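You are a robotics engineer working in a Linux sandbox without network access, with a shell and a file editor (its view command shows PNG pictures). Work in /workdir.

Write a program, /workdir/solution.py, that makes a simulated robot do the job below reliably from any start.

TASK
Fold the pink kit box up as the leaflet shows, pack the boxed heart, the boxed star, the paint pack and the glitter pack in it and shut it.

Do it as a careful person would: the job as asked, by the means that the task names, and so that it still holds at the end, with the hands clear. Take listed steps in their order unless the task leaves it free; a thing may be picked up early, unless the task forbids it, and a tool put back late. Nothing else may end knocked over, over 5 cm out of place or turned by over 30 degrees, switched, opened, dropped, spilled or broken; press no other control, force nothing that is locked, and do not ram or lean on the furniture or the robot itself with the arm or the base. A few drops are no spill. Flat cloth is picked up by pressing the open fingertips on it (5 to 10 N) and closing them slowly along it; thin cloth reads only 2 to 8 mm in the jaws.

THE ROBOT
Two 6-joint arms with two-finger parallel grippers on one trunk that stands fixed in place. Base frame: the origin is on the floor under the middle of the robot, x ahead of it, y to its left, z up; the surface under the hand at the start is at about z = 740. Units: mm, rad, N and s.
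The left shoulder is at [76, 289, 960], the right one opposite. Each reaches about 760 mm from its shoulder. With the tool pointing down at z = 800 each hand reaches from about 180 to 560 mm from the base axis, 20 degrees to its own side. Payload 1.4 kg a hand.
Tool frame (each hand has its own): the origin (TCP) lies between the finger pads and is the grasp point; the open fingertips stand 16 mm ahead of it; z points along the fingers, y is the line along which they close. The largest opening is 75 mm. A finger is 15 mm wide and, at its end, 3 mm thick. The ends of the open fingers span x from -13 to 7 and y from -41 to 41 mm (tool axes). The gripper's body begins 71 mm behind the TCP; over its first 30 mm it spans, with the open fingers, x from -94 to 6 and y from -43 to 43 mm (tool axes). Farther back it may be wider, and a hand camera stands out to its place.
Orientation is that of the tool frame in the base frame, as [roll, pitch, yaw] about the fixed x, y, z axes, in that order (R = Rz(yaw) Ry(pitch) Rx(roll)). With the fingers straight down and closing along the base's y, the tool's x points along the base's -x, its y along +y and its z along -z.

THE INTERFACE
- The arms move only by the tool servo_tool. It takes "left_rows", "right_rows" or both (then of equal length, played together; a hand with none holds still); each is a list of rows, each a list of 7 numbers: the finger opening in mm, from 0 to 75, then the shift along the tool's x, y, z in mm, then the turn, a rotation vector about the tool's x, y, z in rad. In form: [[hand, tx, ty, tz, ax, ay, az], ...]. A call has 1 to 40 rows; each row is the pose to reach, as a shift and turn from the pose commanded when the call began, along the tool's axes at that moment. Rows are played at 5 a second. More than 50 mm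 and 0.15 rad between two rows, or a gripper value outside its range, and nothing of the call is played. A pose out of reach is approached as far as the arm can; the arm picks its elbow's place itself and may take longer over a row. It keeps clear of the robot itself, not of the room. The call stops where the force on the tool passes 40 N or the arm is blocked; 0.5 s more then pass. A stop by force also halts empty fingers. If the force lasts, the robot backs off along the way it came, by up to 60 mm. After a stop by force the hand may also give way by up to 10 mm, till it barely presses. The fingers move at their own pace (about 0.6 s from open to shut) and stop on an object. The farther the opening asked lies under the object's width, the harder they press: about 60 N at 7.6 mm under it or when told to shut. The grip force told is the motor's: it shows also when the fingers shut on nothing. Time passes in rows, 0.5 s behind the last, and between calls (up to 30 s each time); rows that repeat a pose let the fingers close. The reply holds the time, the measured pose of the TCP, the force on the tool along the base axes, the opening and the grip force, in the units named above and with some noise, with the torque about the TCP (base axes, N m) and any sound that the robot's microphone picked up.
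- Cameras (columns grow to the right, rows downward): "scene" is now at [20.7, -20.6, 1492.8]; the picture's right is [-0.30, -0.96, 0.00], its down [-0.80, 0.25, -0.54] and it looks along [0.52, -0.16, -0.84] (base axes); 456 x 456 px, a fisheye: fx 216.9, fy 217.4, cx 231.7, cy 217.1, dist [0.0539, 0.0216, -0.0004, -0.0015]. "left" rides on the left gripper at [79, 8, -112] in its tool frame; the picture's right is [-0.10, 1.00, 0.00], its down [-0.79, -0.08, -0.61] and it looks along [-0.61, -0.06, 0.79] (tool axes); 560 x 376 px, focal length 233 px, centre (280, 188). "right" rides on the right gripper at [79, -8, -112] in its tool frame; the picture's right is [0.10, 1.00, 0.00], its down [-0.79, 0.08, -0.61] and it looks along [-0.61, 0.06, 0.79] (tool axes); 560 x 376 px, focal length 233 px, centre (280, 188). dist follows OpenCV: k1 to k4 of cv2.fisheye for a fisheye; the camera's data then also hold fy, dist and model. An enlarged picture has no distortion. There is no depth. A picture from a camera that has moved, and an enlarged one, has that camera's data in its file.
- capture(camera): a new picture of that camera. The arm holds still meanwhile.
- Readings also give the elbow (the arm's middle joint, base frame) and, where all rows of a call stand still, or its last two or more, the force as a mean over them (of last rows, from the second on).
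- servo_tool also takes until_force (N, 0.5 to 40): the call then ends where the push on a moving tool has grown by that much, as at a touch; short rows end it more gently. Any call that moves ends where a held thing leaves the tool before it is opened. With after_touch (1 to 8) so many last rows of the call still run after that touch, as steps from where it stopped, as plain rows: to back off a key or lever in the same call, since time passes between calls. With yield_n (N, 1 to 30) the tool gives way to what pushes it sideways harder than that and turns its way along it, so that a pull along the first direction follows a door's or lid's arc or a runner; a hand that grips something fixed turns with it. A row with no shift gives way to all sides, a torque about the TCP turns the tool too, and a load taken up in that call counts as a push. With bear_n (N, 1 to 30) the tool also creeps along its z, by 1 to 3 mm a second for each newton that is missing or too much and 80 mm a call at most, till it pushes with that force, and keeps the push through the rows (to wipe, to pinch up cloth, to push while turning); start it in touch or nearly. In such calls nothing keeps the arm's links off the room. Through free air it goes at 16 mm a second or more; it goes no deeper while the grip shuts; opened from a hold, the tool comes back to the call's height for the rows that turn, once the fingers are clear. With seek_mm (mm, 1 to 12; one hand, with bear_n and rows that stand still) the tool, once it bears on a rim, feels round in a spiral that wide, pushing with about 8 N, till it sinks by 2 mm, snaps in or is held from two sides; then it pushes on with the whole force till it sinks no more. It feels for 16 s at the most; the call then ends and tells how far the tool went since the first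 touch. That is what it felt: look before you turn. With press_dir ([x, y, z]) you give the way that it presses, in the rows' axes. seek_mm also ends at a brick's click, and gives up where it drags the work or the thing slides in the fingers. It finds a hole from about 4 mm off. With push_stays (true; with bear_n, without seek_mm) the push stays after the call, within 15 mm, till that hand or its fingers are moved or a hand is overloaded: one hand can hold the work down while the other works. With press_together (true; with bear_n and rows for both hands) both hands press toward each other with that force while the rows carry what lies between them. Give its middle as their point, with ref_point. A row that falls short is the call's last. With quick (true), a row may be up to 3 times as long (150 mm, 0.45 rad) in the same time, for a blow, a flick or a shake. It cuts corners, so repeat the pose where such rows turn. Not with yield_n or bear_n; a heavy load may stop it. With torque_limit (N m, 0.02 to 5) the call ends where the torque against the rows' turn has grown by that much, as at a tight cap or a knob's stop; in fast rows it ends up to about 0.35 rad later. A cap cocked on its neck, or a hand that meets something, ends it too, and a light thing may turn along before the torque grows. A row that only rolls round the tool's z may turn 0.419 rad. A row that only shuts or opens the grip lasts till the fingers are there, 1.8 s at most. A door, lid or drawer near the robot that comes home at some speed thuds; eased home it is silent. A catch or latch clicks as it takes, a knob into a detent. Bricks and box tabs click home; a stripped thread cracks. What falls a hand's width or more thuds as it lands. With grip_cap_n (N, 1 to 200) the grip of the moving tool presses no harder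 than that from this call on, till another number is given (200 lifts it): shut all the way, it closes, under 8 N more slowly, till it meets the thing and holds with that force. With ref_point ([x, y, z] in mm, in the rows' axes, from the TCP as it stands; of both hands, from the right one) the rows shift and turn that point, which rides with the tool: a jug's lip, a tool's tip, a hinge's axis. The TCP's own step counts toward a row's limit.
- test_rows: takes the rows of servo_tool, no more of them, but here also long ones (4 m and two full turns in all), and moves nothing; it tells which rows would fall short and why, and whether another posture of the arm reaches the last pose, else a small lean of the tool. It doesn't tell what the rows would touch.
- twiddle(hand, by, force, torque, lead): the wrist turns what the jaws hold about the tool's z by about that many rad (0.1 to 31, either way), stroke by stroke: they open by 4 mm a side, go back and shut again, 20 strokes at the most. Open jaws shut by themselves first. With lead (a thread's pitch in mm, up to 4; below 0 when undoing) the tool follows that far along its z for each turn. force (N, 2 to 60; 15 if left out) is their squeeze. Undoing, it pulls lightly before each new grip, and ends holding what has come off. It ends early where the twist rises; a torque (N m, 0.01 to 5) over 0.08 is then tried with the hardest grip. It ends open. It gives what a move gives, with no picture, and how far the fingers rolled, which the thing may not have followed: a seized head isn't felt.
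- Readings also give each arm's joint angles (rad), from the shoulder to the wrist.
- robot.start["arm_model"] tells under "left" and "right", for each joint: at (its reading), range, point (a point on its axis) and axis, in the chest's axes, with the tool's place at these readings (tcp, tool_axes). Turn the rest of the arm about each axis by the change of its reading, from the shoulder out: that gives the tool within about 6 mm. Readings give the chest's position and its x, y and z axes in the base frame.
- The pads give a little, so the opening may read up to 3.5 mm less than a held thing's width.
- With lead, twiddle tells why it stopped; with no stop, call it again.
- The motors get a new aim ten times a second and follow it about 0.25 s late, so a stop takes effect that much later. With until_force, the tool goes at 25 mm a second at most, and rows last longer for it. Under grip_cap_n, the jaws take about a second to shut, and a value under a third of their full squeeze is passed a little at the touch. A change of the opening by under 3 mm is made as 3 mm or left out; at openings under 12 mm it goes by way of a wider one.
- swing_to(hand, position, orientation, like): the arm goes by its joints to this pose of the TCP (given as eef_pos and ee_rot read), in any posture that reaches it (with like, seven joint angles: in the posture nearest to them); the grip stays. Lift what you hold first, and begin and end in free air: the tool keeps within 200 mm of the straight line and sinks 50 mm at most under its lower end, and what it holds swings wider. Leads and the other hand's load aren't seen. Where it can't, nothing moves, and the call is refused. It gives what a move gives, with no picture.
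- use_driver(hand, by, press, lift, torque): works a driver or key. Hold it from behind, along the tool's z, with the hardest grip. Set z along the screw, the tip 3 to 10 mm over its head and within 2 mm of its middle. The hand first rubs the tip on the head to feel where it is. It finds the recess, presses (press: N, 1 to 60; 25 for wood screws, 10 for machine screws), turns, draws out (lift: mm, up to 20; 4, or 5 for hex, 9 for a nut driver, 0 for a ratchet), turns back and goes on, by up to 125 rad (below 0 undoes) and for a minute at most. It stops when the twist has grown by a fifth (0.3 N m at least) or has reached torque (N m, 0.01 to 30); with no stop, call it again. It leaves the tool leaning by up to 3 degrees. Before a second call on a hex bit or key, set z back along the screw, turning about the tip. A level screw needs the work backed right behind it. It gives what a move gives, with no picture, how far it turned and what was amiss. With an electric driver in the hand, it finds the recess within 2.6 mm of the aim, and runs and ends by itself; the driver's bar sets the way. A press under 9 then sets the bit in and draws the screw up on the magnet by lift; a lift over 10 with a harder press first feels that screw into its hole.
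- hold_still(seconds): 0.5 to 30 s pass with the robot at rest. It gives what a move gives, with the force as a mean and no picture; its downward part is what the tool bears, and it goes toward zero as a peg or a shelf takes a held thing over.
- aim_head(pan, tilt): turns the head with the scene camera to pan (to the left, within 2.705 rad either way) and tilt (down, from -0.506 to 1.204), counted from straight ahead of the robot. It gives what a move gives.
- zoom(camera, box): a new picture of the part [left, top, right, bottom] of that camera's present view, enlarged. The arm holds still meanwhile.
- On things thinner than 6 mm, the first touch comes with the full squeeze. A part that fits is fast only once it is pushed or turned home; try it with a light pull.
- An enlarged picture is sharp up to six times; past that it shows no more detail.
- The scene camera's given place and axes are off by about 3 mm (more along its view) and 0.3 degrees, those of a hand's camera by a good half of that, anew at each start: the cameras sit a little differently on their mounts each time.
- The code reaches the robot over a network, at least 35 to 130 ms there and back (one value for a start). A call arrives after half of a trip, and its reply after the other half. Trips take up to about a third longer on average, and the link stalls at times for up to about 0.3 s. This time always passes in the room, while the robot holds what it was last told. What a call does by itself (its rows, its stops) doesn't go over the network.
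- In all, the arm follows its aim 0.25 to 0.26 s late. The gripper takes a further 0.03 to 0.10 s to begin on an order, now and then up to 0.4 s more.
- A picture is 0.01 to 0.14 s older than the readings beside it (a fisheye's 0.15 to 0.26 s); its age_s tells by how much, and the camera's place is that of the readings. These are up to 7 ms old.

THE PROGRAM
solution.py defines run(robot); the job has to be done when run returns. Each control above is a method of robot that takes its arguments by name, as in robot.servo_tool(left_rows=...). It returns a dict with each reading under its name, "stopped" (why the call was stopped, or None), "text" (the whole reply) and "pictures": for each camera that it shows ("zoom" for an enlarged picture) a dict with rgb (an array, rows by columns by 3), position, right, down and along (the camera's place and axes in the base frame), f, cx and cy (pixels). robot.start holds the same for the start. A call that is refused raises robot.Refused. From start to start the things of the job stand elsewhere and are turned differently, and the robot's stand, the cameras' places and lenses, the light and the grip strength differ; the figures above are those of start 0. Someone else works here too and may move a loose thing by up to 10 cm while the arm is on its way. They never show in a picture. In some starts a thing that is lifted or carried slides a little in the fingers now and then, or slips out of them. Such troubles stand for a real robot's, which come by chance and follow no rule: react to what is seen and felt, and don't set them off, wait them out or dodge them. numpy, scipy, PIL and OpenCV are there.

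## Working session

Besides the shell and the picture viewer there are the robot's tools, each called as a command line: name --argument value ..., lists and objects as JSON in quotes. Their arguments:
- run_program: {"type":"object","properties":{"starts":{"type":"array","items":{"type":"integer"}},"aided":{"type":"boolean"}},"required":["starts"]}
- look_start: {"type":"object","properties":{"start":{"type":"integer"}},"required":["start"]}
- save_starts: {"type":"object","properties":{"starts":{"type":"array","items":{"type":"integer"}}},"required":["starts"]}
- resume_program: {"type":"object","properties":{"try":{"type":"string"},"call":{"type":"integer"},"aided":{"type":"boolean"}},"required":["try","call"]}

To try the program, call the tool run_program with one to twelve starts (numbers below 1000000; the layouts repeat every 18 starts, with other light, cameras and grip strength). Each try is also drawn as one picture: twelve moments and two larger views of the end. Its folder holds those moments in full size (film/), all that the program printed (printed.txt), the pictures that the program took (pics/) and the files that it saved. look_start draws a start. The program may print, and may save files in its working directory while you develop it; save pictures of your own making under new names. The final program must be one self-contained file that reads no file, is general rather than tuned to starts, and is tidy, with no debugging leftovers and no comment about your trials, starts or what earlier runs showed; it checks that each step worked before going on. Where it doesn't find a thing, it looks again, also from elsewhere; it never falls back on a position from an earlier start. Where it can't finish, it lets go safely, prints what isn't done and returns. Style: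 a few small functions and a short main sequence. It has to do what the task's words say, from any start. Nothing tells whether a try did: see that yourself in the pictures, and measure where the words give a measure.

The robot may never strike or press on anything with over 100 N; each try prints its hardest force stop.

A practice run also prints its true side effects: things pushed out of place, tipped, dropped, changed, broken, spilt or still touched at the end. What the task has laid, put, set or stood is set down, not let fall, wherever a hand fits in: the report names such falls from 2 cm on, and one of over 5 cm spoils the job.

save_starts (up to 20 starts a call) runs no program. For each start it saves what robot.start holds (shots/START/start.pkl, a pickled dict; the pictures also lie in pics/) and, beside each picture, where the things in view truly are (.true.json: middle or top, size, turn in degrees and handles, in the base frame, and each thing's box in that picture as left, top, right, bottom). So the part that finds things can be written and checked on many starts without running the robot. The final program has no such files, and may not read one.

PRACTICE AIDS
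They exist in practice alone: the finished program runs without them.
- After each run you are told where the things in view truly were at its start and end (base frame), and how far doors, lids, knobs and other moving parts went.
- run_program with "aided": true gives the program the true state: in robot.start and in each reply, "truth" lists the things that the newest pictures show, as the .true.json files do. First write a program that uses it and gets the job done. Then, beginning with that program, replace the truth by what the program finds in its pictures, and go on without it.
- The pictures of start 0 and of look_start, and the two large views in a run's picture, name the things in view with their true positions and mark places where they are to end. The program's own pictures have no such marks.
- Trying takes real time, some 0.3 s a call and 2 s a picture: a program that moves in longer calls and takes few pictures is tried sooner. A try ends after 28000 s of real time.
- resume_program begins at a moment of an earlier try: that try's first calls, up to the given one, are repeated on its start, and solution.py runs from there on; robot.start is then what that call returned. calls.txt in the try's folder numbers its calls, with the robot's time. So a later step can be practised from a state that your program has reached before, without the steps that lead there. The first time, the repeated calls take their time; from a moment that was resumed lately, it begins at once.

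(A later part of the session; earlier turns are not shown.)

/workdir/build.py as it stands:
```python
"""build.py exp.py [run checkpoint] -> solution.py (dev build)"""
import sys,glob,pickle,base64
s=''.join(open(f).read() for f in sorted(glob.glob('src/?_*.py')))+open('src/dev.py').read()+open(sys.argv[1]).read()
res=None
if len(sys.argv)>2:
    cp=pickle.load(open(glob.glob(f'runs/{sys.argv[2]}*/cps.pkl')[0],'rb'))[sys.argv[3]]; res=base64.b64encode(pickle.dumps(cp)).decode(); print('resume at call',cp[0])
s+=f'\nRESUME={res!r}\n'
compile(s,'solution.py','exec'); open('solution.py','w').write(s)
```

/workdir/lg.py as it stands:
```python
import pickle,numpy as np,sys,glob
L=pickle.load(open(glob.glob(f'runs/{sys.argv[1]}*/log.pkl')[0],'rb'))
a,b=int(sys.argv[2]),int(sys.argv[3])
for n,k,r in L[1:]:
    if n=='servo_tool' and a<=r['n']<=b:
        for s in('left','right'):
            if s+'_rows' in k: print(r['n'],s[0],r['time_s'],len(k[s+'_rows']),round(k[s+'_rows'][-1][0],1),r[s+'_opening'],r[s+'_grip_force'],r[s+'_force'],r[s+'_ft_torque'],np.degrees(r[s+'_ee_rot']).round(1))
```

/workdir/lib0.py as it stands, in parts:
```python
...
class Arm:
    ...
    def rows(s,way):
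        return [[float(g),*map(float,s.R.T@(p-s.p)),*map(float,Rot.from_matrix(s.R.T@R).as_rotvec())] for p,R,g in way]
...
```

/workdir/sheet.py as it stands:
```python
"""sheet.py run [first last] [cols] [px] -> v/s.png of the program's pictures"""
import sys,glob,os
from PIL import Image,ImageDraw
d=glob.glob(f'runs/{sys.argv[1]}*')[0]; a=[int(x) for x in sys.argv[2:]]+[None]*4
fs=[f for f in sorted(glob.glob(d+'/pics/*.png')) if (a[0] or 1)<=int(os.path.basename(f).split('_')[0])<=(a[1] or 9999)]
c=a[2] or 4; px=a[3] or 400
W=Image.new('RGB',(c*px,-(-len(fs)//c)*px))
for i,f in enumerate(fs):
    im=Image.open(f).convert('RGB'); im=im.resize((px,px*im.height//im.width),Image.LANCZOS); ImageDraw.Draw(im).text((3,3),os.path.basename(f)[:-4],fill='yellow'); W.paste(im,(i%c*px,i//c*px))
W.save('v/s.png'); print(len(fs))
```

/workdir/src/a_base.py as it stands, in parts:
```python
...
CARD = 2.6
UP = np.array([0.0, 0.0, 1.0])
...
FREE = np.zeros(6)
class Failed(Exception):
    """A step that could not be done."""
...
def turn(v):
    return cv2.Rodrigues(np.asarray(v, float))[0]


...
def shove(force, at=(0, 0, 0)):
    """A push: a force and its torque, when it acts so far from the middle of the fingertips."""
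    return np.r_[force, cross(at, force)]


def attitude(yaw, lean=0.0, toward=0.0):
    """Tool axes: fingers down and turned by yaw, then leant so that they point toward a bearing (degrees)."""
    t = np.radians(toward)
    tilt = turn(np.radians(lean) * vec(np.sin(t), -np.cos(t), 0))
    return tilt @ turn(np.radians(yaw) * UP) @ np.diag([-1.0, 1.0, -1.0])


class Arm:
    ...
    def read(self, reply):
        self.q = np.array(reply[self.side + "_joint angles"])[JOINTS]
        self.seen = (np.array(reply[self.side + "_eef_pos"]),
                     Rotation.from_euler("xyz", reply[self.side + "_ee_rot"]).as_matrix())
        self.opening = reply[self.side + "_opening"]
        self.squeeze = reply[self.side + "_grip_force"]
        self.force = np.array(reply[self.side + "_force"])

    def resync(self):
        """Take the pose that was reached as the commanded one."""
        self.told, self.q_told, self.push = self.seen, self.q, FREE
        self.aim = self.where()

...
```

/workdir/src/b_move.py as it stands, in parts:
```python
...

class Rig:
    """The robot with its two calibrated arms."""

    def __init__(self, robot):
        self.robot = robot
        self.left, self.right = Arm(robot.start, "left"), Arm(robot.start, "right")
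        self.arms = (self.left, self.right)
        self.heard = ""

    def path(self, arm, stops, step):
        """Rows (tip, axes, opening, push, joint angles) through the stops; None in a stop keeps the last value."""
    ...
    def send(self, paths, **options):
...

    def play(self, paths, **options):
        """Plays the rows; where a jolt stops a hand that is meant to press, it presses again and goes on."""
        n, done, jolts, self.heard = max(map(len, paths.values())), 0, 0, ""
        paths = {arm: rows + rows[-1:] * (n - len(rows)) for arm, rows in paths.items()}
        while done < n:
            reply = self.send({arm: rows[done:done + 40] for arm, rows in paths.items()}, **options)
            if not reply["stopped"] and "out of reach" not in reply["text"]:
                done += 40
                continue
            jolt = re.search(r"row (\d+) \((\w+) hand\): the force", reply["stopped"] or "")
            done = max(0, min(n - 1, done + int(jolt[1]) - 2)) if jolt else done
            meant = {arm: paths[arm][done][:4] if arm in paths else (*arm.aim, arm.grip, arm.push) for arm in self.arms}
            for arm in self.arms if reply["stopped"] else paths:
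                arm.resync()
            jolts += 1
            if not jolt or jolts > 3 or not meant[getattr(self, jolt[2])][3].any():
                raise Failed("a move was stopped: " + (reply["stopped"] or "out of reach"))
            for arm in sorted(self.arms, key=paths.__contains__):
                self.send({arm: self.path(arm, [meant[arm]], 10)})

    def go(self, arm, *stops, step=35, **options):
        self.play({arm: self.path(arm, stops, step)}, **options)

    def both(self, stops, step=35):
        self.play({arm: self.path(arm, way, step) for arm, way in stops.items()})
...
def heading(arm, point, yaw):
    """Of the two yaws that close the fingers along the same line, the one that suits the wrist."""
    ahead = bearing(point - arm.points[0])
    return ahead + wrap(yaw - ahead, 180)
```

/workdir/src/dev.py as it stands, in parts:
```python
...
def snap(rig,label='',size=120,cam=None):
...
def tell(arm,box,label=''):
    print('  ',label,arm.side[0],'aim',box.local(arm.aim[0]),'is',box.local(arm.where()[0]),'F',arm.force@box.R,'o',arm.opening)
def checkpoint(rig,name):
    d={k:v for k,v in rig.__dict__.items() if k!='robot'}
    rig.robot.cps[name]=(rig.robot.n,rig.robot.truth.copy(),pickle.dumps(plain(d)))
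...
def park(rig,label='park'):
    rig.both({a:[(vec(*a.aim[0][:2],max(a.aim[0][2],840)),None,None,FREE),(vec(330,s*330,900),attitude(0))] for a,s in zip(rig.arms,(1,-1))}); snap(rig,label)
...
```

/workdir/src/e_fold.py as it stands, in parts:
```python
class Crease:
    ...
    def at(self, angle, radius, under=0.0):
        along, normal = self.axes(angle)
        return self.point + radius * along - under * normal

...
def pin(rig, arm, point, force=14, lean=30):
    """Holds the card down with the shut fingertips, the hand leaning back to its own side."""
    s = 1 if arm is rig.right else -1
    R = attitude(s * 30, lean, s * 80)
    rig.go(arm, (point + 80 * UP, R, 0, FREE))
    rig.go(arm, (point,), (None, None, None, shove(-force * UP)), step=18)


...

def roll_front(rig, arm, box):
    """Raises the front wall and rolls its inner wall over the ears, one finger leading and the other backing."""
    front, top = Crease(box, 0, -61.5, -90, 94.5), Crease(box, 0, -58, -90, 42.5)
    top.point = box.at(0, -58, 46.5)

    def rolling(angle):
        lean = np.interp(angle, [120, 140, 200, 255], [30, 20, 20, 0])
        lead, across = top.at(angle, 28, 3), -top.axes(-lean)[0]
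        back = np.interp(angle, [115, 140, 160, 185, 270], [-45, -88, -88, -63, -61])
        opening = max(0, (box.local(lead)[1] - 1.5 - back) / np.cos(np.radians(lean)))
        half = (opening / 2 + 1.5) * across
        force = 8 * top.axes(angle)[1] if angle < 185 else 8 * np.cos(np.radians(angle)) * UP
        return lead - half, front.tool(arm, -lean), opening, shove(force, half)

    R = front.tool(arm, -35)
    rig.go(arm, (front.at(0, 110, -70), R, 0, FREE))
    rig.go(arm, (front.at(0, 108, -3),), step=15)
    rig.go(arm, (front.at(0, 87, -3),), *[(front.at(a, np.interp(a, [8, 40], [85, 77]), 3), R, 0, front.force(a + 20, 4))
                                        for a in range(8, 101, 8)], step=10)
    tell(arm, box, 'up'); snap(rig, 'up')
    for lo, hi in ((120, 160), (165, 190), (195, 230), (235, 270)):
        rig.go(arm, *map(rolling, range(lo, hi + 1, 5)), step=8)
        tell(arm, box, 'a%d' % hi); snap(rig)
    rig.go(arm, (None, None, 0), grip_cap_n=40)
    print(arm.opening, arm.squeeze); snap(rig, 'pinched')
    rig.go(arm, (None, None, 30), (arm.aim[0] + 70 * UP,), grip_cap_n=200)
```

View /workdir/v/s.png

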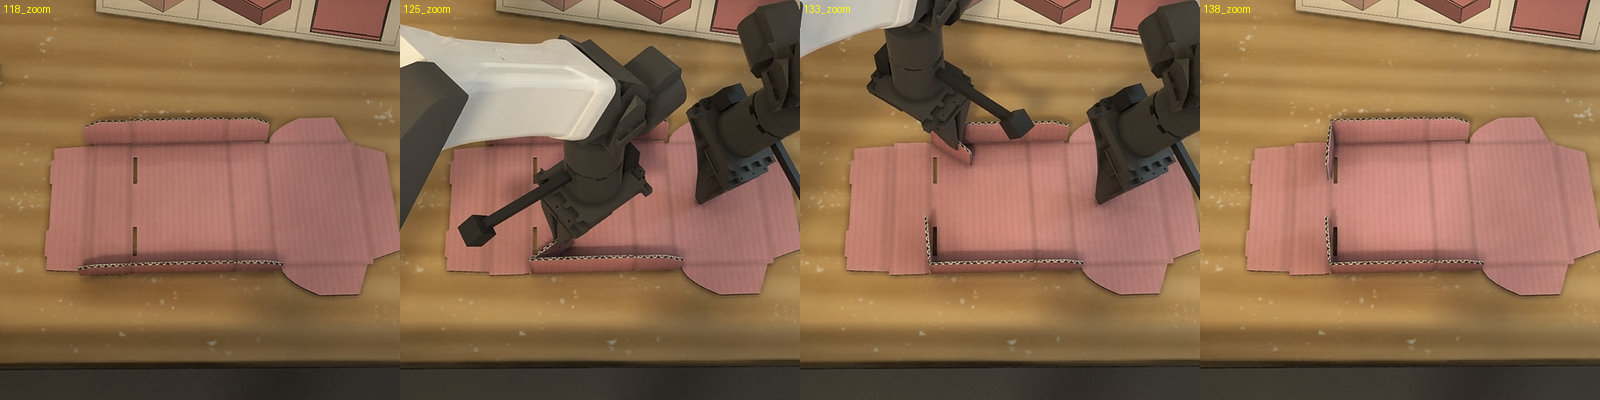

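```bash
cd /workdir
python3 - <<'E'
s=open('src/e_fold.py').read()
s=s.replace('''def roll_front(''','''def tip_up(rig, arm, box, sx, sy, angle):
    """Tips the box by an ear over its front or back edge, so that the table bends that wall up."""
    hinge, ear = box.at(0, sy * 61.5, 0), box.at(sx * 48, sy * 60, 20)
    R = attitude(heading(arm, ear, np.degrees(box.yaw)))

    def tipped(a):
        Q = turn(-sy * np.radians(a) * box.R[:, 0])
        return hinge + Q @ (ear - hinge), Q @ R, 0, shove(-min(7, a) * UP)

    rig.go(arm, (ear + 70 * UP, R, 36, FREE))
    rig.go(arm, (ear,), (None, None, 0), step=15, grip_cap_n=40)
    print('ear', arm.opening)
    rig.go(arm, *map(tipped, range(4, angle + 1, 4)))
    tell(arm, box); snap(rig, 'tipped', 160)
    rig.go(arm, *map(tipped, range(angle - 4, -1, -4)), (None, None, 30), (ear + 70 * UP,), grip_cap_n=200)


def roll_front(''')
open('src/e_fold.py','w').write(s)
E
cat > e3.py <<'E'
def experiment(rig):
    L,R=rig.arms
    tip_up(rig,L,rig.box,1,-1,40); park(rig,'tipped'); checkpoint(rig,'ftip')
    pin(rig,R,rig.box.at(0,20,CARD),20,35)
    roll_front(rig,L,rig.box); park(rig); checkpoint(rig,'front')
E
python3 build.py e3.py 022 ears
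```

```text
resume at call 120
```

resume_program --try "022_start8" --call 120 --aided true

```text
start 8: the program ran to its end; ended at 408 s after 19 calls; force stops 0; side effects: order box is still touched; order box front is still touched; order box inner is still touched; glitter pack was let fall 2 cm into its place; picture: runs/023_start8/film.png
truly, at the start (base frame, mm): pink kit box middle [373.0, 9.0, 741.0], turned -87.0 degrees; boxed heart middle [361.0, 209.0, 748.0], turned 75.0 degrees; pink kit box inside top [375.0, 9.0, 743.0], turned -87.0 degrees; boxed star middle [572.0, 210.0, 748.0], turned -112.0 degrees; paint pack middle [297.0, -260.0, 748.0], turned 64.0 degrees; glitter pack middle [399.0, -236.0, 748.0], turned -81.0 degrees; pink kit box right front ear middle [292.0, -105.0, 741.0], turned to -0.0 degrees (shut 90.0, open 0.0); pink kit box right side middle [379.0, -100.0, 741.0], turned to 0.0 degrees (shut 90.0, open 0.0); pink kit box front wall middle [289.0, 4.0, 741.0], turned to -0.0 degrees (shut 90.0, open 0.0); pink kit box wall top middle [263.0, 3.0, 741.0], turned to -0.0 degrees (shut 90.0, open 0.0); pink kit box inner wall middle [238.0, 2.0, 741.0], turned to 0.0 degrees (shut 90.0, open 0.0); pink kit box right back ear middle [463.0, -96.0, 741.0], turned to 0.0 degrees (shut 90.0, open 0.0); pink kit box back wall middle [458.0, 13.0, 741.0], turned to -0.0 degrees (shut 90.0, open 0.0); pink kit box right lid wing middle [544.0, -81.0, 741.0], turned to 0.0 degrees (shut 90.0, open 0.0); pink kit box left front ear middle [281.0, 113.0, 741.0], turned to -0.0 degrees (shut 90.0, open 0.0); pink kit box left side middle [368.0, 118.0, 741.0], turned to 0.0 degrees (shut 90.0, open 0.0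)
truly, at the end (base frame, mm): pink kit box middle [381.0, -1.0, 741.0], turned 179.0 degrees; boxed heart middle [344.0, 317.0, 748.0], turned 180.0 degrees; pink kit box inside top [381.0, -2.0, 743.0], turned 179.0 degrees; boxed star middle [574.0, 276.0, 748.0], turned -110.0 degrees; pink kit box wall top middle [381.0, 59.0, 787.0], turned to 89.2 degrees (shut 90.0, open 0.0); pink kit box inner wall middle [381.0, 43.0, 769.0], turned to 56.5 degrees (shut 90.0, open 0.0); pink kit box front wall middle [381.0, 62.0, 764.0], turned to 87.7 degrees (shut 90.0, open 0.0); pink kit box back wall middle [380.0, -85.0, 742.0], turned to 0.1 degrees (shut 90.0, open 0.0); pink kit box left front ear middle [440.0, 57.0, 764.0], turned to 89.4 degrees (shut 90.0, open 0.0); pink kit box right front ear middle [323.0, 58.0, 764.0], turned to 89.4 degrees (shut 90.0, open 0.0); pink kit box right back ear middle [319.0, -60.0, 764.0], turned to 85.5 degrees (shut 90.0, open 0.0); pink kit box left back ear middle [442.0, -61.0, 764.0], turned to 85.5 degrees (shut 90.0, open 0.0); pink kit box right side middle [294.0, 0.0, 764.0], turned to 89.2 degrees (shut 90.0, open 0.0); pink kit box left side middle [468.0, -1.0, 764.0], turned to 89.2 degrees (shut 90.0, open 0.0); pink kit box lid middle [379.0, -164.0, 742.0], turned to -0.1 degrees (shut 90.0, open 0.0); pink kit box right lid wing middle [281.0, -166.0, 742.0], turned to 0.2 degrees (shut 90.0, open 0.0)
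truly, parts that move: pink kit box right front ear turns from 90 (shut) to 0 (open) degrees: -0 at the start, -0.9 to 144.3 on the way, 89.4 at the end; pink kit box right side turns from 90 (shut) to 0 (open) degrees: 0 at the start, 0 to 89.8 on the way, 89.2 at the end; pink kit box front wall turns from 90 (shut) to 0 (open) degrees: -0 at the start, -1.1 to 90.7 on the way, 87.7 at the end; pink kit box wall top turns from 90 (shut) to 0 (open) degrees: -0 at the start, -0.2 to 90.6 on the way, 89.2 at the end; pink kit box inner wall turns from 90 (shut) to 0 (open) degrees: 0 at the start, 0 to 56.5 on the way, 56.5 at the end; pink kit box right back ear turns from 90 (shut) to 0 (open) degrees: 0 at the start, -0.9 to 143.9 on the way, 85.5 at the end; pink kit box back wall turns from 90 (shut) to 0 (open) degrees: -0 at the start, -1.1 to 0.4 on the way, 0.1 at the end; pink kit box right lid wing turns from 90 (shut) to 0 (open) degrees: 0 at the start, 0 to 0.2 on the way, 0.2 at the end
ear 2.2
    l aim [ 48.  -73.2  16.3] is [ 45.8 -71.8  16.9] F [-2.5 -0.1 10. ] o 2.4
124 tipped: box [382  14 780] -180 t38 | LS=82 RS=82 LF=85 RF=87 LB~86 RB=86 FW=38
127 tipped: box [381   0 742] 179 t0 | LS~82 RS~82 LF~85 RF=86 LB~86 RB=86 FW=16
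   up l aim [  0.  -56.4  78.2] is [  2.1 -54.5  76.8] F [ 0.9 -3.1  0.9] o 0.0
133 up: box [381  -1 741] 179 t0 | LS=82 RS=82 LF=91 RF=91 LB=86 RB=86 FW=91 WT=8 IW=6
   a160 l aim [ -0.  -61.   48.6] is [ -1.9 -48.5  49.8] F [-0.4  0.5  4.5] o 57.8
135 : box [381  -1 741] 179 t0 | LS=83 RS=83 LF=98 RF=98 LB=86 RB=86 FW=90 WT=60 IW=14
   a190 l aim [  0.  -47.1  38.4] is [ -0.7 -50.5  37.6] F [ 1.6 -0.9  8.3] o 35.0
137 : box [381  -1 741] 179 t0 | LS=90 RS=90 LF=89 RF=89 LB=86 RB=86 FW=80 WT=91 IW=19
  [138] stopped in row 8 (left hand): the held thing left the tool; the commanded pose is now the measured one
Traceback (most recent call last):
  File "solution.py", line 635, in run
  File "solution.py", line 650, in experiment
  File "solution.py", line 549, in roll_front
  File "solution.py", line 208, in go
  File "solution.py", line 203, in play
<run_path>.Failed: a move was stopped: stopped in row 8 (left hand): the held thing left the tool; the commanded pose is now the measured one

139 error: box [381  -1 741] 179 t0 | LS=89 RS=89 LF=89 RF=89 LB=86 RB=86 FW=88 WT=89 IW=56
cps {'ftip': 127}
```

```bash
cd /workdir && python3 sheet.py 023 141 200 3 500; ls runs/023_start8/pics | tail -8
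```

```text
7
172_zoom.json
172_zoom.png
175_zoom.json
175_zoom.png
177_zoom.json
177_zoom.png
179_zoom.json
179_zoom.png
```

View /workdir/v/s.png

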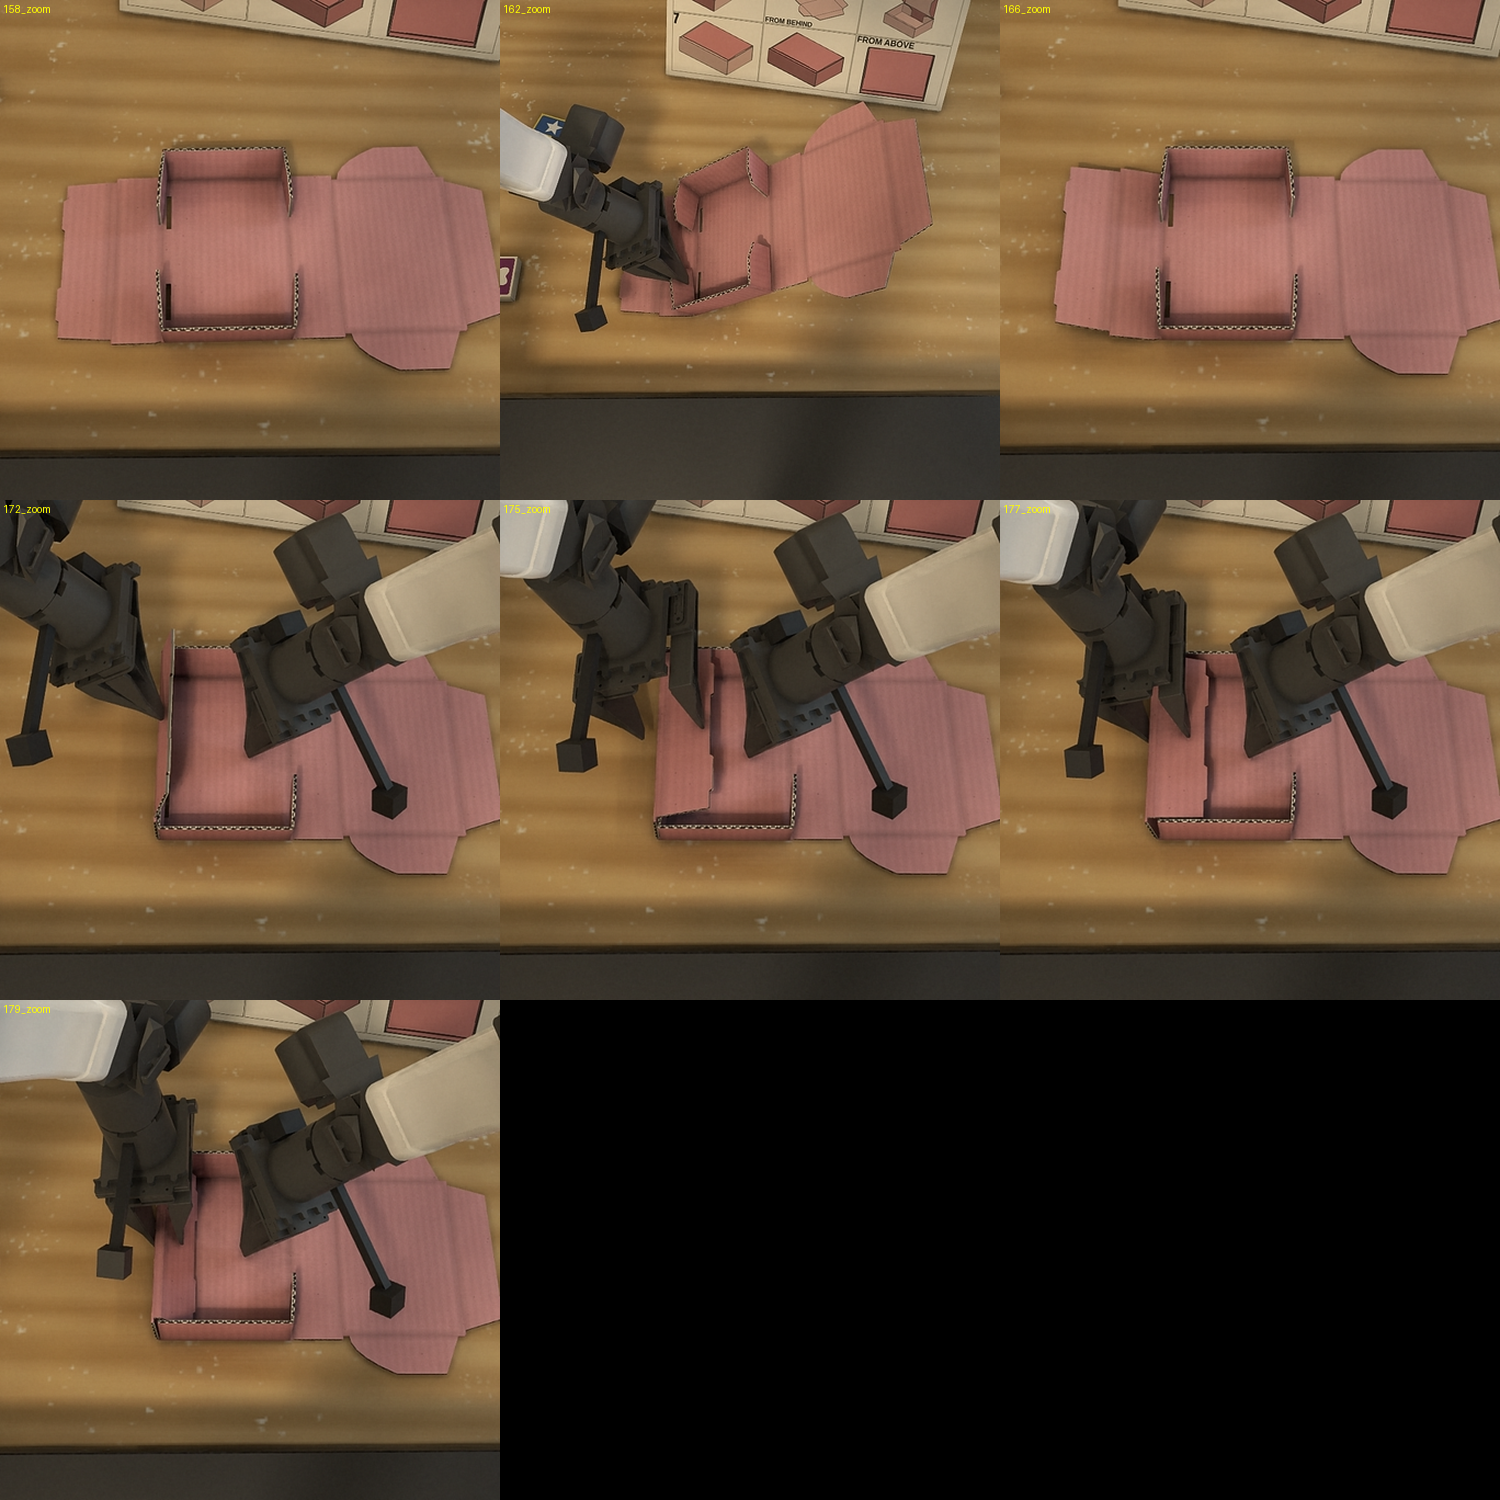

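```bash
cd /workdir && python3 - <<'E'
s=open('src/b_move.py').read()
s=s.replace('''r"row (\\d+) \\((\\w+) hand\\): the force"''','''r"row (\\d+) \\((\\w+) hand\\): the (force|held thing)"''')
s=s.replace('''if not jolt or jolts > 3 or not meant[getattr(self, jolt[2])][3].any():''','''if not jolt or jolts > 4 or jolt[3] == "force" and not meant[getattr(self, jolt[2])][3].any():''')
open('src/b_move.py','w').write(s)
E
cat > e3.py <<'E'
def experiment(rig):
    L,R=rig.arms
    pin(rig,R,rig.box.at(0,20,CARD),20,35)
    roll_front(rig,L,rig.box); park(rig); checkpoint(rig,'front')
    tip_up(rig,R,rig.box,1,1,35); park(rig,'tipped'); checkpoint(rig,'btip')
E
python3 build.py e3.py 023 ftip
```

```text
resume at call 127
```

resume_program --try "023_start8" --call 127 --aided true

```text
start 8: the program ran to its end; ended at 433 s after 26 calls; force stops 0; side effects: glitter pack was let fall 2 cm into its place; picture: runs/024_start8/film.png
truly, at the start (base frame, mm): pink kit box middle [373.0, 9.0, 741.0], turned -87.0 degrees; boxed heart middle [361.0, 209.0, 748.0], turned 75.0 degrees; pink kit box inside top [375.0, 9.0, 743.0], turned -87.0 degrees; boxed star middle [572.0, 210.0, 748.0], turned -112.0 degrees; paint pack middle [297.0, -260.0, 748.0], turned 64.0 degrees; glitter pack middle [399.0, -236.0, 748.0], turned -81.0 degrees; pink kit box right front ear middle [292.0, -105.0, 741.0], turned to -0.0 degrees (shut 90.0, open 0.0); pink kit box right side middle [379.0, -100.0, 741.0], turned to 0.0 degrees (shut 90.0, open 0.0); pink kit box front wall middle [289.0, 4.0, 741.0], turned to -0.0 degrees (shut 90.0, open 0.0); pink kit box wall top middle [263.0, 3.0, 741.0], turned to -0.0 degrees (shut 90.0, open 0.0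); pink kit box inner wall middle [238.0, 2.0, 741.0], turned to 0.0 degrees (shut 90.0, open 0.0); pink kit box right back ear middle [463.0, -96.0, 741.0], turned to 0.0 degrees (shut 90.0, open 0.0); pink kit box back wall middle [458.0, 13.0, 741.0], turned to -0.0 degrees (shut 90.0, open 0.0); pink kit box right lid wing middle [544.0, -81.0, 741.0], turned to 0.0 degrees (shut 90.0, open 0.0); pink kit box left front ear middle [281.0, 113.0, 741.0], turned to -0.0 degrees (shut 90.0, open 0.0); pink kit box left side middle [368.0, 118.0, 741.0], turned to 0.0 degrees (shut 90.0, open 0.0)
truly, at the end (base frame, mm): pink kit box middle [370.0, -12.0, 741.0], turned -179.0 degrees; boxed heart middle [344.0, 317.0, 748.0], turned 180.0 degrees; pink kit box inside top [370.0, -14.0, 743.0], turned -179.0 degrees; boxed star middle [574.0, 276.0, 748.0], turned -110.0 degrees; paint pack middle [341.0, -395.0, 748.0], turned 0.0 degrees; glitter pack middle [440.0, -395.0, 748.0], turned -180.0 degrees; pink kit box lid flap middle [373.0, -248.0, 770.0], turned to 0.0 degrees (shut 90.0, open 0.0); pink kit box lid middle [372.0, -174.0, 758.0], turned to -0.0 degrees (shut 90.0, open 0.0); pink kit box right lid wing middle [273.0, -178.0, 758.0], turned to 0.2 degrees (shut 90.0, open 0.0); pink kit box left lid wing middle [470.0, -176.0, 758.0], turned to 0.2 degrees (shut 90.0, open 0.0); pink kit box wall top middle [369.0, 79.0, 779.0], turned to 52.4 degrees (shut 90.0, open 0.0); pink kit box back wall middle [371.0, -96.0, 745.0], turned to 9.3 degrees (shut 90.0, open 0.0); pink kit box inner wall middle [369.0, 62.0, 797.0], turned to 36.1 degrees (shut 90.0, open 0.0); pink kit box right back ear middle [306.0, -73.0, 767.0], turned to 85.8 degrees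 (shut 90.0, open 0.0); pink kit box front wall middle [369.0, 65.0, 758.0], turned to 48.5 degrees (shut 90.0, open 0.0); pink kit box left back ear middle [435.0, -72.0, 767.0], turned to 85.4 degrees (shut 90.0, open 0.0)
truly, parts that move: pink kit box right front ear turns from 90 (shut) to 0 (open) degrees: -0 at the start, -0 to 98.7 on the way, 85.6 at the end; pink kit box right side turns from 90 (shut) to 0 (open) degrees: 0 at the start, 0 to 89.8 on the way, 82.3 at the end; pink kit box front wall turns from 90 (shut) to 0 (open) degrees: -0 at the start, -0.7 to 91.1 on the way, 48.5 at the end; pink kit box wall top turns from 90 (shut) to 0 (open) degrees: -0 at the start, -0 to 93.5 on the way, 52.4 at the end; pink kit box inner wall turns from 90 (shut) to 0 (open) degrees: 0 at the start, 0 to 67.3 on the way, 36.1 at the end; pink kit box right back ear turns from 90 (shut) to 0 (open) degrees: 0 at the start, 0 to 89.8 on the way, 85.8 at the end; pink kit box back wall turns from 90 (shut) to 0 (open) degrees: -0 at the start, -0.3 to 30.3 on the way, 9.3 at the end; pink kit box right lid wing turns from 90 (shut) to 0 (open) degrees: 0 at the start, 0 to 0.2 on the way, 0.2 at the end
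   up l aim [  0.  -56.4  78.2] is [  3.5 -56.2  74. ] F [ 2.4 -3.9  0.4] o 0.0
133 up: box [381  -1 741] 179 t0 | LS=82 RS=82 LF=91 RF=91 LB=86 RB=86 FW=91 WT=8 IW=6
   a160 l aim [ -0.  -61.   48.6] is [ -1.  -49.5  49.7] F [0.9 0.3 4.8] o 57.6
135 : box [381  -1 741] 179 t0 | LS=83 RS=83 LF=99 RF=99 LB=86 RB=86 FW=91 WT=58 IW=15
   a190 l aim [  0.  -47.1  38.4] is [ -0.4 -50.   37.8] F [ 1.  -1.8  7.7] o 35.0
137 : box [381  -1 741] 179 t0 | LS=90 RS=90 LF=89 RF=89 LB=86 RB=86 FW=80 WT=90 IW=21
   a230 l aim [ -0.  -50.6  24.9] is [  0.1 -51.7  28.8] F [ 1.4 -2.4  9.8] o 22.8
139 : box [381  -1 741] 179 t0 | LS=89 RS=89 LF=89 RF=89 LB=86 RB=86 FW=88 WT=89 IW=58
   a270 l aim [ -0.  -58.7  18.5] is [  0.4 -54.4  25.3] F [ 0.2 -1.7  2.4] o 16.3
141 : box [381  -1 741] 179 t0 | LS=90 RS=90 LF=90 RF=90 LB=86 RB=86 FW=89 WT=93 IW=66
16.5 35.1
143 pinched: box [381  -1 741] 179 t0 | LS=90 RS=90 LF=90 RF=90 LB=86 RB=86 FW=89 WT=93 IW=67
146 park: box [371 -12 741] -180 t0 | LS~82 RS~82 LF~86 RF~86 LB=85 RB=85 FW=49 WT=52 IW=36
ear 2.2
    r aim [48.  70.8 17.8] is [48.5 72.1 20.2] F [-1.1  1.2  8.9] o 2.2
150 tipped: box [370 -21 772] -179 t30 | LS=82 RS=83 LF~86 RF=86 LB=85 RB=87 FW=49 WT~52 IW=36 BW=30
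153 tipped: box [370 -12 741] -179 t0 | LS~82 RS~82 LF~86 RF~86 LB=85 RB=86 FW=48 WT=52 IW=36 BW=9
cps {'front': 146, 'btip': 153}
```

```bash
cd /workdir && python3 - <<'E'
s=open('src/e_fold.py').read()
s=s.replace("top.at(angle, 28, 3), -top","top.at(angle, np.interp(angle, [185, 235], [28, 37]), 3), -top")
s=s.replace("[120, 140, 200, 255], [30, 20, 20, 0]","[120, 140, 190, 240], [30, 20, 20, 0]")
s=s.replace("((120, 160), (165, 190), (195, 230), (235, 270))","((120, 190), (195, 245))")
s=s.replace('''    rig.go(arm, (None, None, 0), grip_cap_n=40)
    print(arm.opening, arm.squeeze); snap(rig, 'pinched')
''','''    rig.go(arm, (box.at(0, -55, 12), None, 0, FREE), grip_cap_n=200)
    print(arm.opening, arm.squeeze); snap(rig, 'pinched')
    rig.go(arm, (box.at(0, -58, 12), None, 0, FREE), (None,), (None,))
    print(arm.opening, arm.squeeze); snap(rig, 'pinched')
''')
open('src/e_fold.py','w').write(s)
E
cat > e3.py <<'E'
def experiment(rig):
    L,R=rig.arms
    pin(rig,R,rig.box.at(0,20,CARD),20,35)
    roll_front(rig,L,rig.box); park(rig); checkpoint(rig,'front')
    tip_up(rig,R,rig.box,1,1,40); park(rig,'tipped'); checkpoint(rig,'btip')
E
python3 build.py e3.py 023 ftip
```

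```text
resume at call 127
```

resume_program --try "023_start8" --call 127 --aided true

```text
start 8: the program ran to its end; ended at 438 s after 27 calls; force stops 0; side effects: glitter pack was let fall 2 cm into its place; picture: runs/025_start8/film.png
truly, at the start (base frame, mm): pink kit box middle [373.0, 9.0, 741.0], turned -87.0 degrees; boxed heart middle [361.0, 209.0, 748.0], turned 75.0 degrees; pink kit box inside top [375.0, 9.0, 743.0], turned -87.0 degrees; boxed star middle [572.0, 210.0, 748.0], turned -112.0 degrees; paint pack middle [297.0, -260.0, 748.0], turned 64.0 degrees; glitter pack middle [399.0, -236.0, 748.0], turned -81.0 degrees; pink kit box right front ear middle [292.0, -105.0, 741.0], turned to -0.0 degrees (shut 90.0, open 0.0); pink kit box right side middle [379.0, -100.0, 741.0], turned to 0.0 degrees (shut 90.0, open 0.0); pink kit box front wall middle [289.0, 4.0, 741.0], turned to -0.0 degrees (shut 90.0, open 0.0); pink kit box wall top middle [263.0, 3.0, 741.0], turned to -0.0 degrees (shut 90.0, open 0.0); pink kit box inner wall middle [238.0, 2.0, 741.0], turned to 0.0 degrees (shut 90.0, open 0.0); pink kit box right back ear middle [463.0, -96.0, 741.0], turned to 0.0 degrees (shut 90.0, open 0.0); pink kit box back wall middle [458.0, 13.0, 741.0], turned to -0.0 degrees (shut 90.0, open 0.0); pink kit box right lid wing middle [544.0, -81.0, 741.0], turned to 0.0 degrees (shut 90.0, open 0.0); pink kit box left front ear middle [281.0, 113.0, 741.0], turned to -0.0 degrees (shut 90.0, open 0.0); pink kit box left side middle [368.0, 118.0, 741.0], turned to 0.0 degrees (shut 90.0, open 0.0)
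truly, at the end (base frame, mm): pink kit box middle [383.0, 11.0, 741.0], turned 179.0 degrees; boxed heart middle [344.0, 317.0, 748.0], turned 180.0 degrees; pink kit box inside top [383.0, 9.0, 743.0], turned 179.0 degrees; boxed star middle [574.0, 276.0, 748.0], turned -110.0 degrees; paint pack middle [341.0, -395.0, 748.0], turned 0.0 degrees; glitter pack middle [440.0, -395.0, 748.0], turned -180.0 degrees; pink kit box lid flap middle [380.0, -227.0, 742.0], turned to 0.1 degrees (shut 90.0, open 0.0); pink kit box lid middle [381.0, -152.0, 742.0], turned to 0.1 degrees (shut 90.0, open 0.0); pink kit box right lid wing middle [282.0, -154.0, 742.0], turned to 0.3 degrees (shut 90.0, open 0.0); pink kit box left lid wing middle [479.0, -156.0, 742.0], turned to 0.2 degrees (shut 90.0, open 0.0); pink kit box wall top middle [384.0, 100.0, 780.0], turned to 50.6 degrees (shut 90.0, open 0.0); pink kit box inner wall middle [384.0, 79.0, 790.0], turned to 60.8 degrees (shut 90.0, open 0.0); pink kit box back wall middle [382.0, -73.0, 741.0], turned to 0.0 degrees (shut 90.0, open 0.0); pink kit box front wall middle [384.0, 87.0, 759.0], turned to 50.5 degrees (shut 90.0, open 0.0); pink kit box right front ear middle [322.0, 72.0, 768.0], turned to 85.9 degrees (shut 90.0, open 0.0); pink kit box right back ear middle [318.0, -49.0, 767.0], turned to 84.9 degrees (shut 90.0, open 0.0)
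truly, parts that move: pink kit box right front ear turns from 90 (shut) to 0 (open) degrees: -0 at the start, -0 to 90.9 on the way, 85.9 at the end; pink kit box right side turns from 90 (shut) to 0 (open) degrees: 0 at the start, 0 to 89.9 on the way, 82.3 at the end; pink kit box front wall turns from 90 (shut) to 0 (open) degrees: -0 at the start, -0 to 90.7 on the way, 50.5 at the end; pink kit box wall top turns from 90 (shut) to 0 (open) degrees: -0 at the start, -0 to 92 on the way, 50.6 at the end; pink kit box inner wall turns from 90 (shut) to 0 (open) degrees: 0 at the start, 0 to 110.3 on the way, 60.8 at the end; pink kit box right back ear turns from 90 (shut) to 0 (open) degrees: 0 at the start, 0 to 85.6 on the way, 84.9 at the end; pink kit box back wall turns from 90 (shut) to 0 (open) degrees: -0 at the start, -0.3 to 1.4 on the way, 0 at the end; pink kit box right lid wing turns from 90 (shut) to 0 (open) degrees: 0 at the start, 0 to 0.3 on the way, 0.3 at the end
   up l aim [  0.  -56.4  78.2] is [  3.2 -54.9  77.2] F [ 0.7 -2.8  1.8] o 0.0
133 up: box [381  -1 741] 179 t0 | LS=82 RS=82 LF=91 RF=91 LB=86 RB=86 FW=91 WT=8 IW=6
   a190 l aim [  0.  -46.6  38. ] is [ -0.3 -48.9  37.4] F [ 1.7 -1.8  8.3] o 35.0
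135 : box [381  -1 741] 179 t0 | LS=90 RS=90 LF=89 RF=89 LB=86 RB=86 FW=82 WT=92 IW=16
  [136] stopped in row 11 (left hand): the held thing left the tool; the commanded pose is now the measured one
  [137] stopped in row 2 (left hand): the held thing left the tool; the commanded pose is now the measured one
   a245 l aim [  0.  -51.4  14.2] is [  1.1 -56.2   8.3] F [-0.3 -0.3  0.3] o 20.9
140 : box [382  -3 742] 179 t0 | LS=88 RS=88 LF=90 RF=90 LB=85 RB=85 FW=90 WT=71 IW=106
8.3 57.1
142 pinched: box [382  -3 742] 179 t0 | LS=88 RS=88 LF=90 RF=90 LB=85 RB=85 FW=90 WT=70 IW=110
8.3 56.9
144 pinched: box [382  -3 742] 179 t0 | LS=88 RS=88 LF=90 RF=90 LB=85 RB=85 FW=90 WT=70 IW=110
147 park: box [383  11 741] 179 t0 | LS~82 RS~82 LF~86 RF=86 LB~85 RB=85 FW=50 WT=51 IW=61
ear 0.0
    r aim [48.  73.2 16.3] is [ 0.9 35.4 72.6] F [-0.5 -0.9  1.6] o 0.0
151 tipped: box [383  11 741] 179 t0 | LS=82 RS=82 LF=86 RF=86 LB=85 RB=85 FW=50 WT~51 IW=61
154 tipped: box [383  11 741] 179 t0 | LS~82 RS~82 LF~86 RF=86 LB~85 RB=85 FW=50 WT=51 IW=61
cps {'front': 147, 'btip': 154}
```

```bash
cd /workdir && python3 lg.py 025 134 146; python3 sheet.py 025 175 190 4 400
```

```text
134 l 404.4 16 34.4 35.0 6.0 [-1.7, 1.8, 8.3] [-0.03, -0.03, -0.04] [-157.6    0.2 -178.6]
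136 l 408.1 11 20.4 14.8 24.2 [2.2, 0.2, 1.2] [-0.29, -0.09, 0.04] [-175.4   -0.6 -177.7]
137 r 409.5 5 0.0 0.0 38.7 [0.3, 0.2, -0.7] [0.01, -0.01, 0.02] [ 152.7   25.3 -150.5]
138 l 411.2 2 23.3 21.8 2.0 [2.5, 0.1, 2.2] [-0.04, 0.08, -0.01] [-178.     0.3 -177.8]
139 l 412.8 2 20.4 20.9 0.0 [0.3, 0.3, 0.3] [-0.02, 0.03, -0.02] [-178.3    0.  -177.8]
141 l 413.8 1 0.0 8.3 57.1 [4.5, -1.7, -0.8] [-0.09, 0.19, 0.11] [-177.9    0.  -177.7]
143 l 415.4 3 0.0 8.3 56.9 [1.2, -0.9, -0.1] [-0.07, 0.11, 0.02] [-1.776e+02  1.000e-01 -1.777e+02]
145 l 418.2 5 30.0 31.1 0.1 [0.5, 0.3, -0.1] [0.03, -0.04, 0.01] [-177.8    0.8 -177.9]
146 l 422.0 15 30.0 31.1 0.0 [0.2, -0.2, 0.5] [-0.01, -0.01, -0.01] [-178.5    2.2 -177.3]
146 r 422.0 15 0.0 0.0 38.3 [-4.2, 1.1, -0.2] [0.05, -0.03, -0.02] [ 163.3   11.7 -175.7]
5
```

View /workdir/v/s.png

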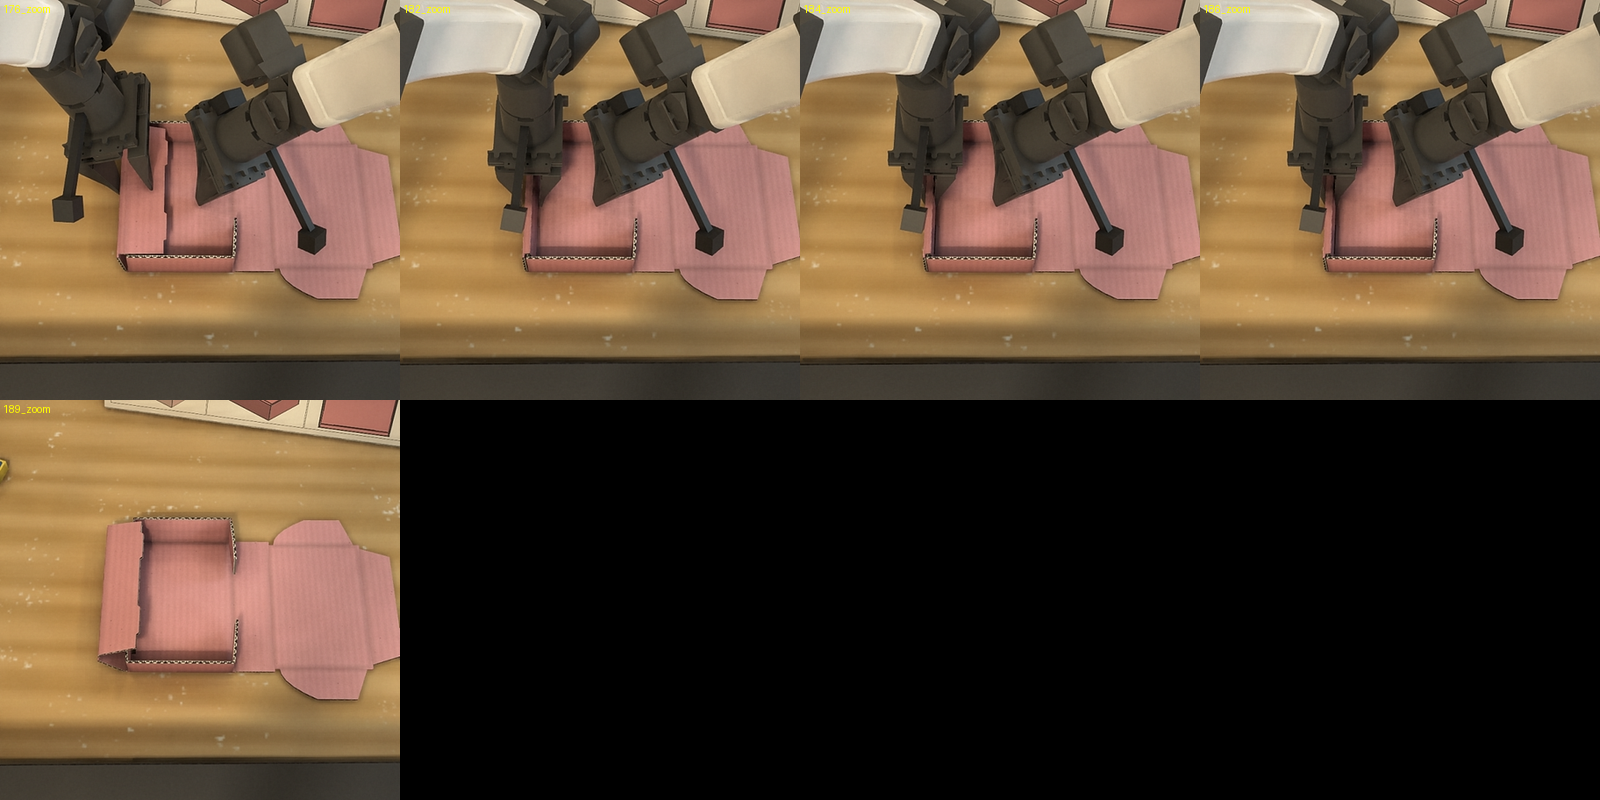

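```bash
cd /workdir && python3 - <<'E'
s=open('src/b_move.py').read()
a=s.index('    def play('); b=s.index('    def go(')
s=s[:a]+'''    def play(self, paths, **options):
        """Plays the rows. After a jolt to a pressing hand or a snap in the jaws, both hands take up their work again."""
        self.heard = ""
        for _ in range(6):
            paths = evened(paths)
            while True:
                reply = self.send({arm: rows[:40] for arm, rows in paths.items()}, **options)
                if reply["stopped"] or "out of reach" in reply["text"]:
                    break
                paths = {arm: rows[40:] for arm, rows in paths.items()}
                if not any(paths.values()):
                    return
            jolt = re.search(r"row (\\d+) \\((\\w+) hand\\): the (force|held thing)", reply["stopped"] or "")
            done = max(0, int(jolt[1]) - 2) if jolt else 0
            left = {arm: paths[arm][done:] if arm in paths else [(*arm.aim, arm.grip, arm.push)] for arm in self.arms}
            for arm in self.arms if reply["stopped"] else paths:
                arm.resync()
            if not jolt or jolt[3] == "force" and not left[getattr(self, jolt[2])][0][3].any():
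                break
            again = evened({arm: self.path(arm, [left[arm][0][:4]], 10) for arm in self.arms})
            paths = {arm: again[arm] + left[arm][1:] for arm in self.arms}
        raise Failed("a move was stopped: " + (reply["stopped"] or "out of reach"))

'''+s[b:]
s=s.replace('''class Rig:''','''def evened(paths):
    n = max(map(len, paths.values()))
    return {arm: rows + rows[-1:] * (n - len(rows)) for arm, rows in paths.items()}


class Rig:''')
open('src/b_move.py','w').write(s)
s=open('src/e_fold.py').read()
a=s.index("    rig.go(arm, (box.at(0, -55, 12), None, 0, FREE), grip_cap_n=200)")
s=s[:a]+'''    rig.go(arm, (box.at(0, -57, 16), None, 0, FREE), grip_cap_n=25)
    print(arm.opening, arm.squeeze); snap(rig, 'pinched')
    checkpoint(rig, 'pinched')
    for f in (12, 20, 28):
        rig.go(arm, (box.at(0, -58, 12), None, 0, shove(-f * UP)), (None,), (None,))
        tell(arm, box); snap(rig, 'pushed')
    rig.go(arm, (None, None, 0, FREE), (None, None, 20))
    snap(rig, 'open')
    rig.go(arm, (arm.aim[0] + 70 * UP,), grip_cap_n=200)
'''
open('src/e_fold.py','w').write(s)
E
cat > e3.py <<'E'
def experiment(rig):
    L,R=rig.arms
    pin(rig,R,rig.box.at(0,20,CARD),20,35)
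    roll_front(rig,L,rig.box); park(rig); checkpoint(rig,'front')
E
python3 build.py e3.py 023 ftip
```

```text
resume at call 127
```

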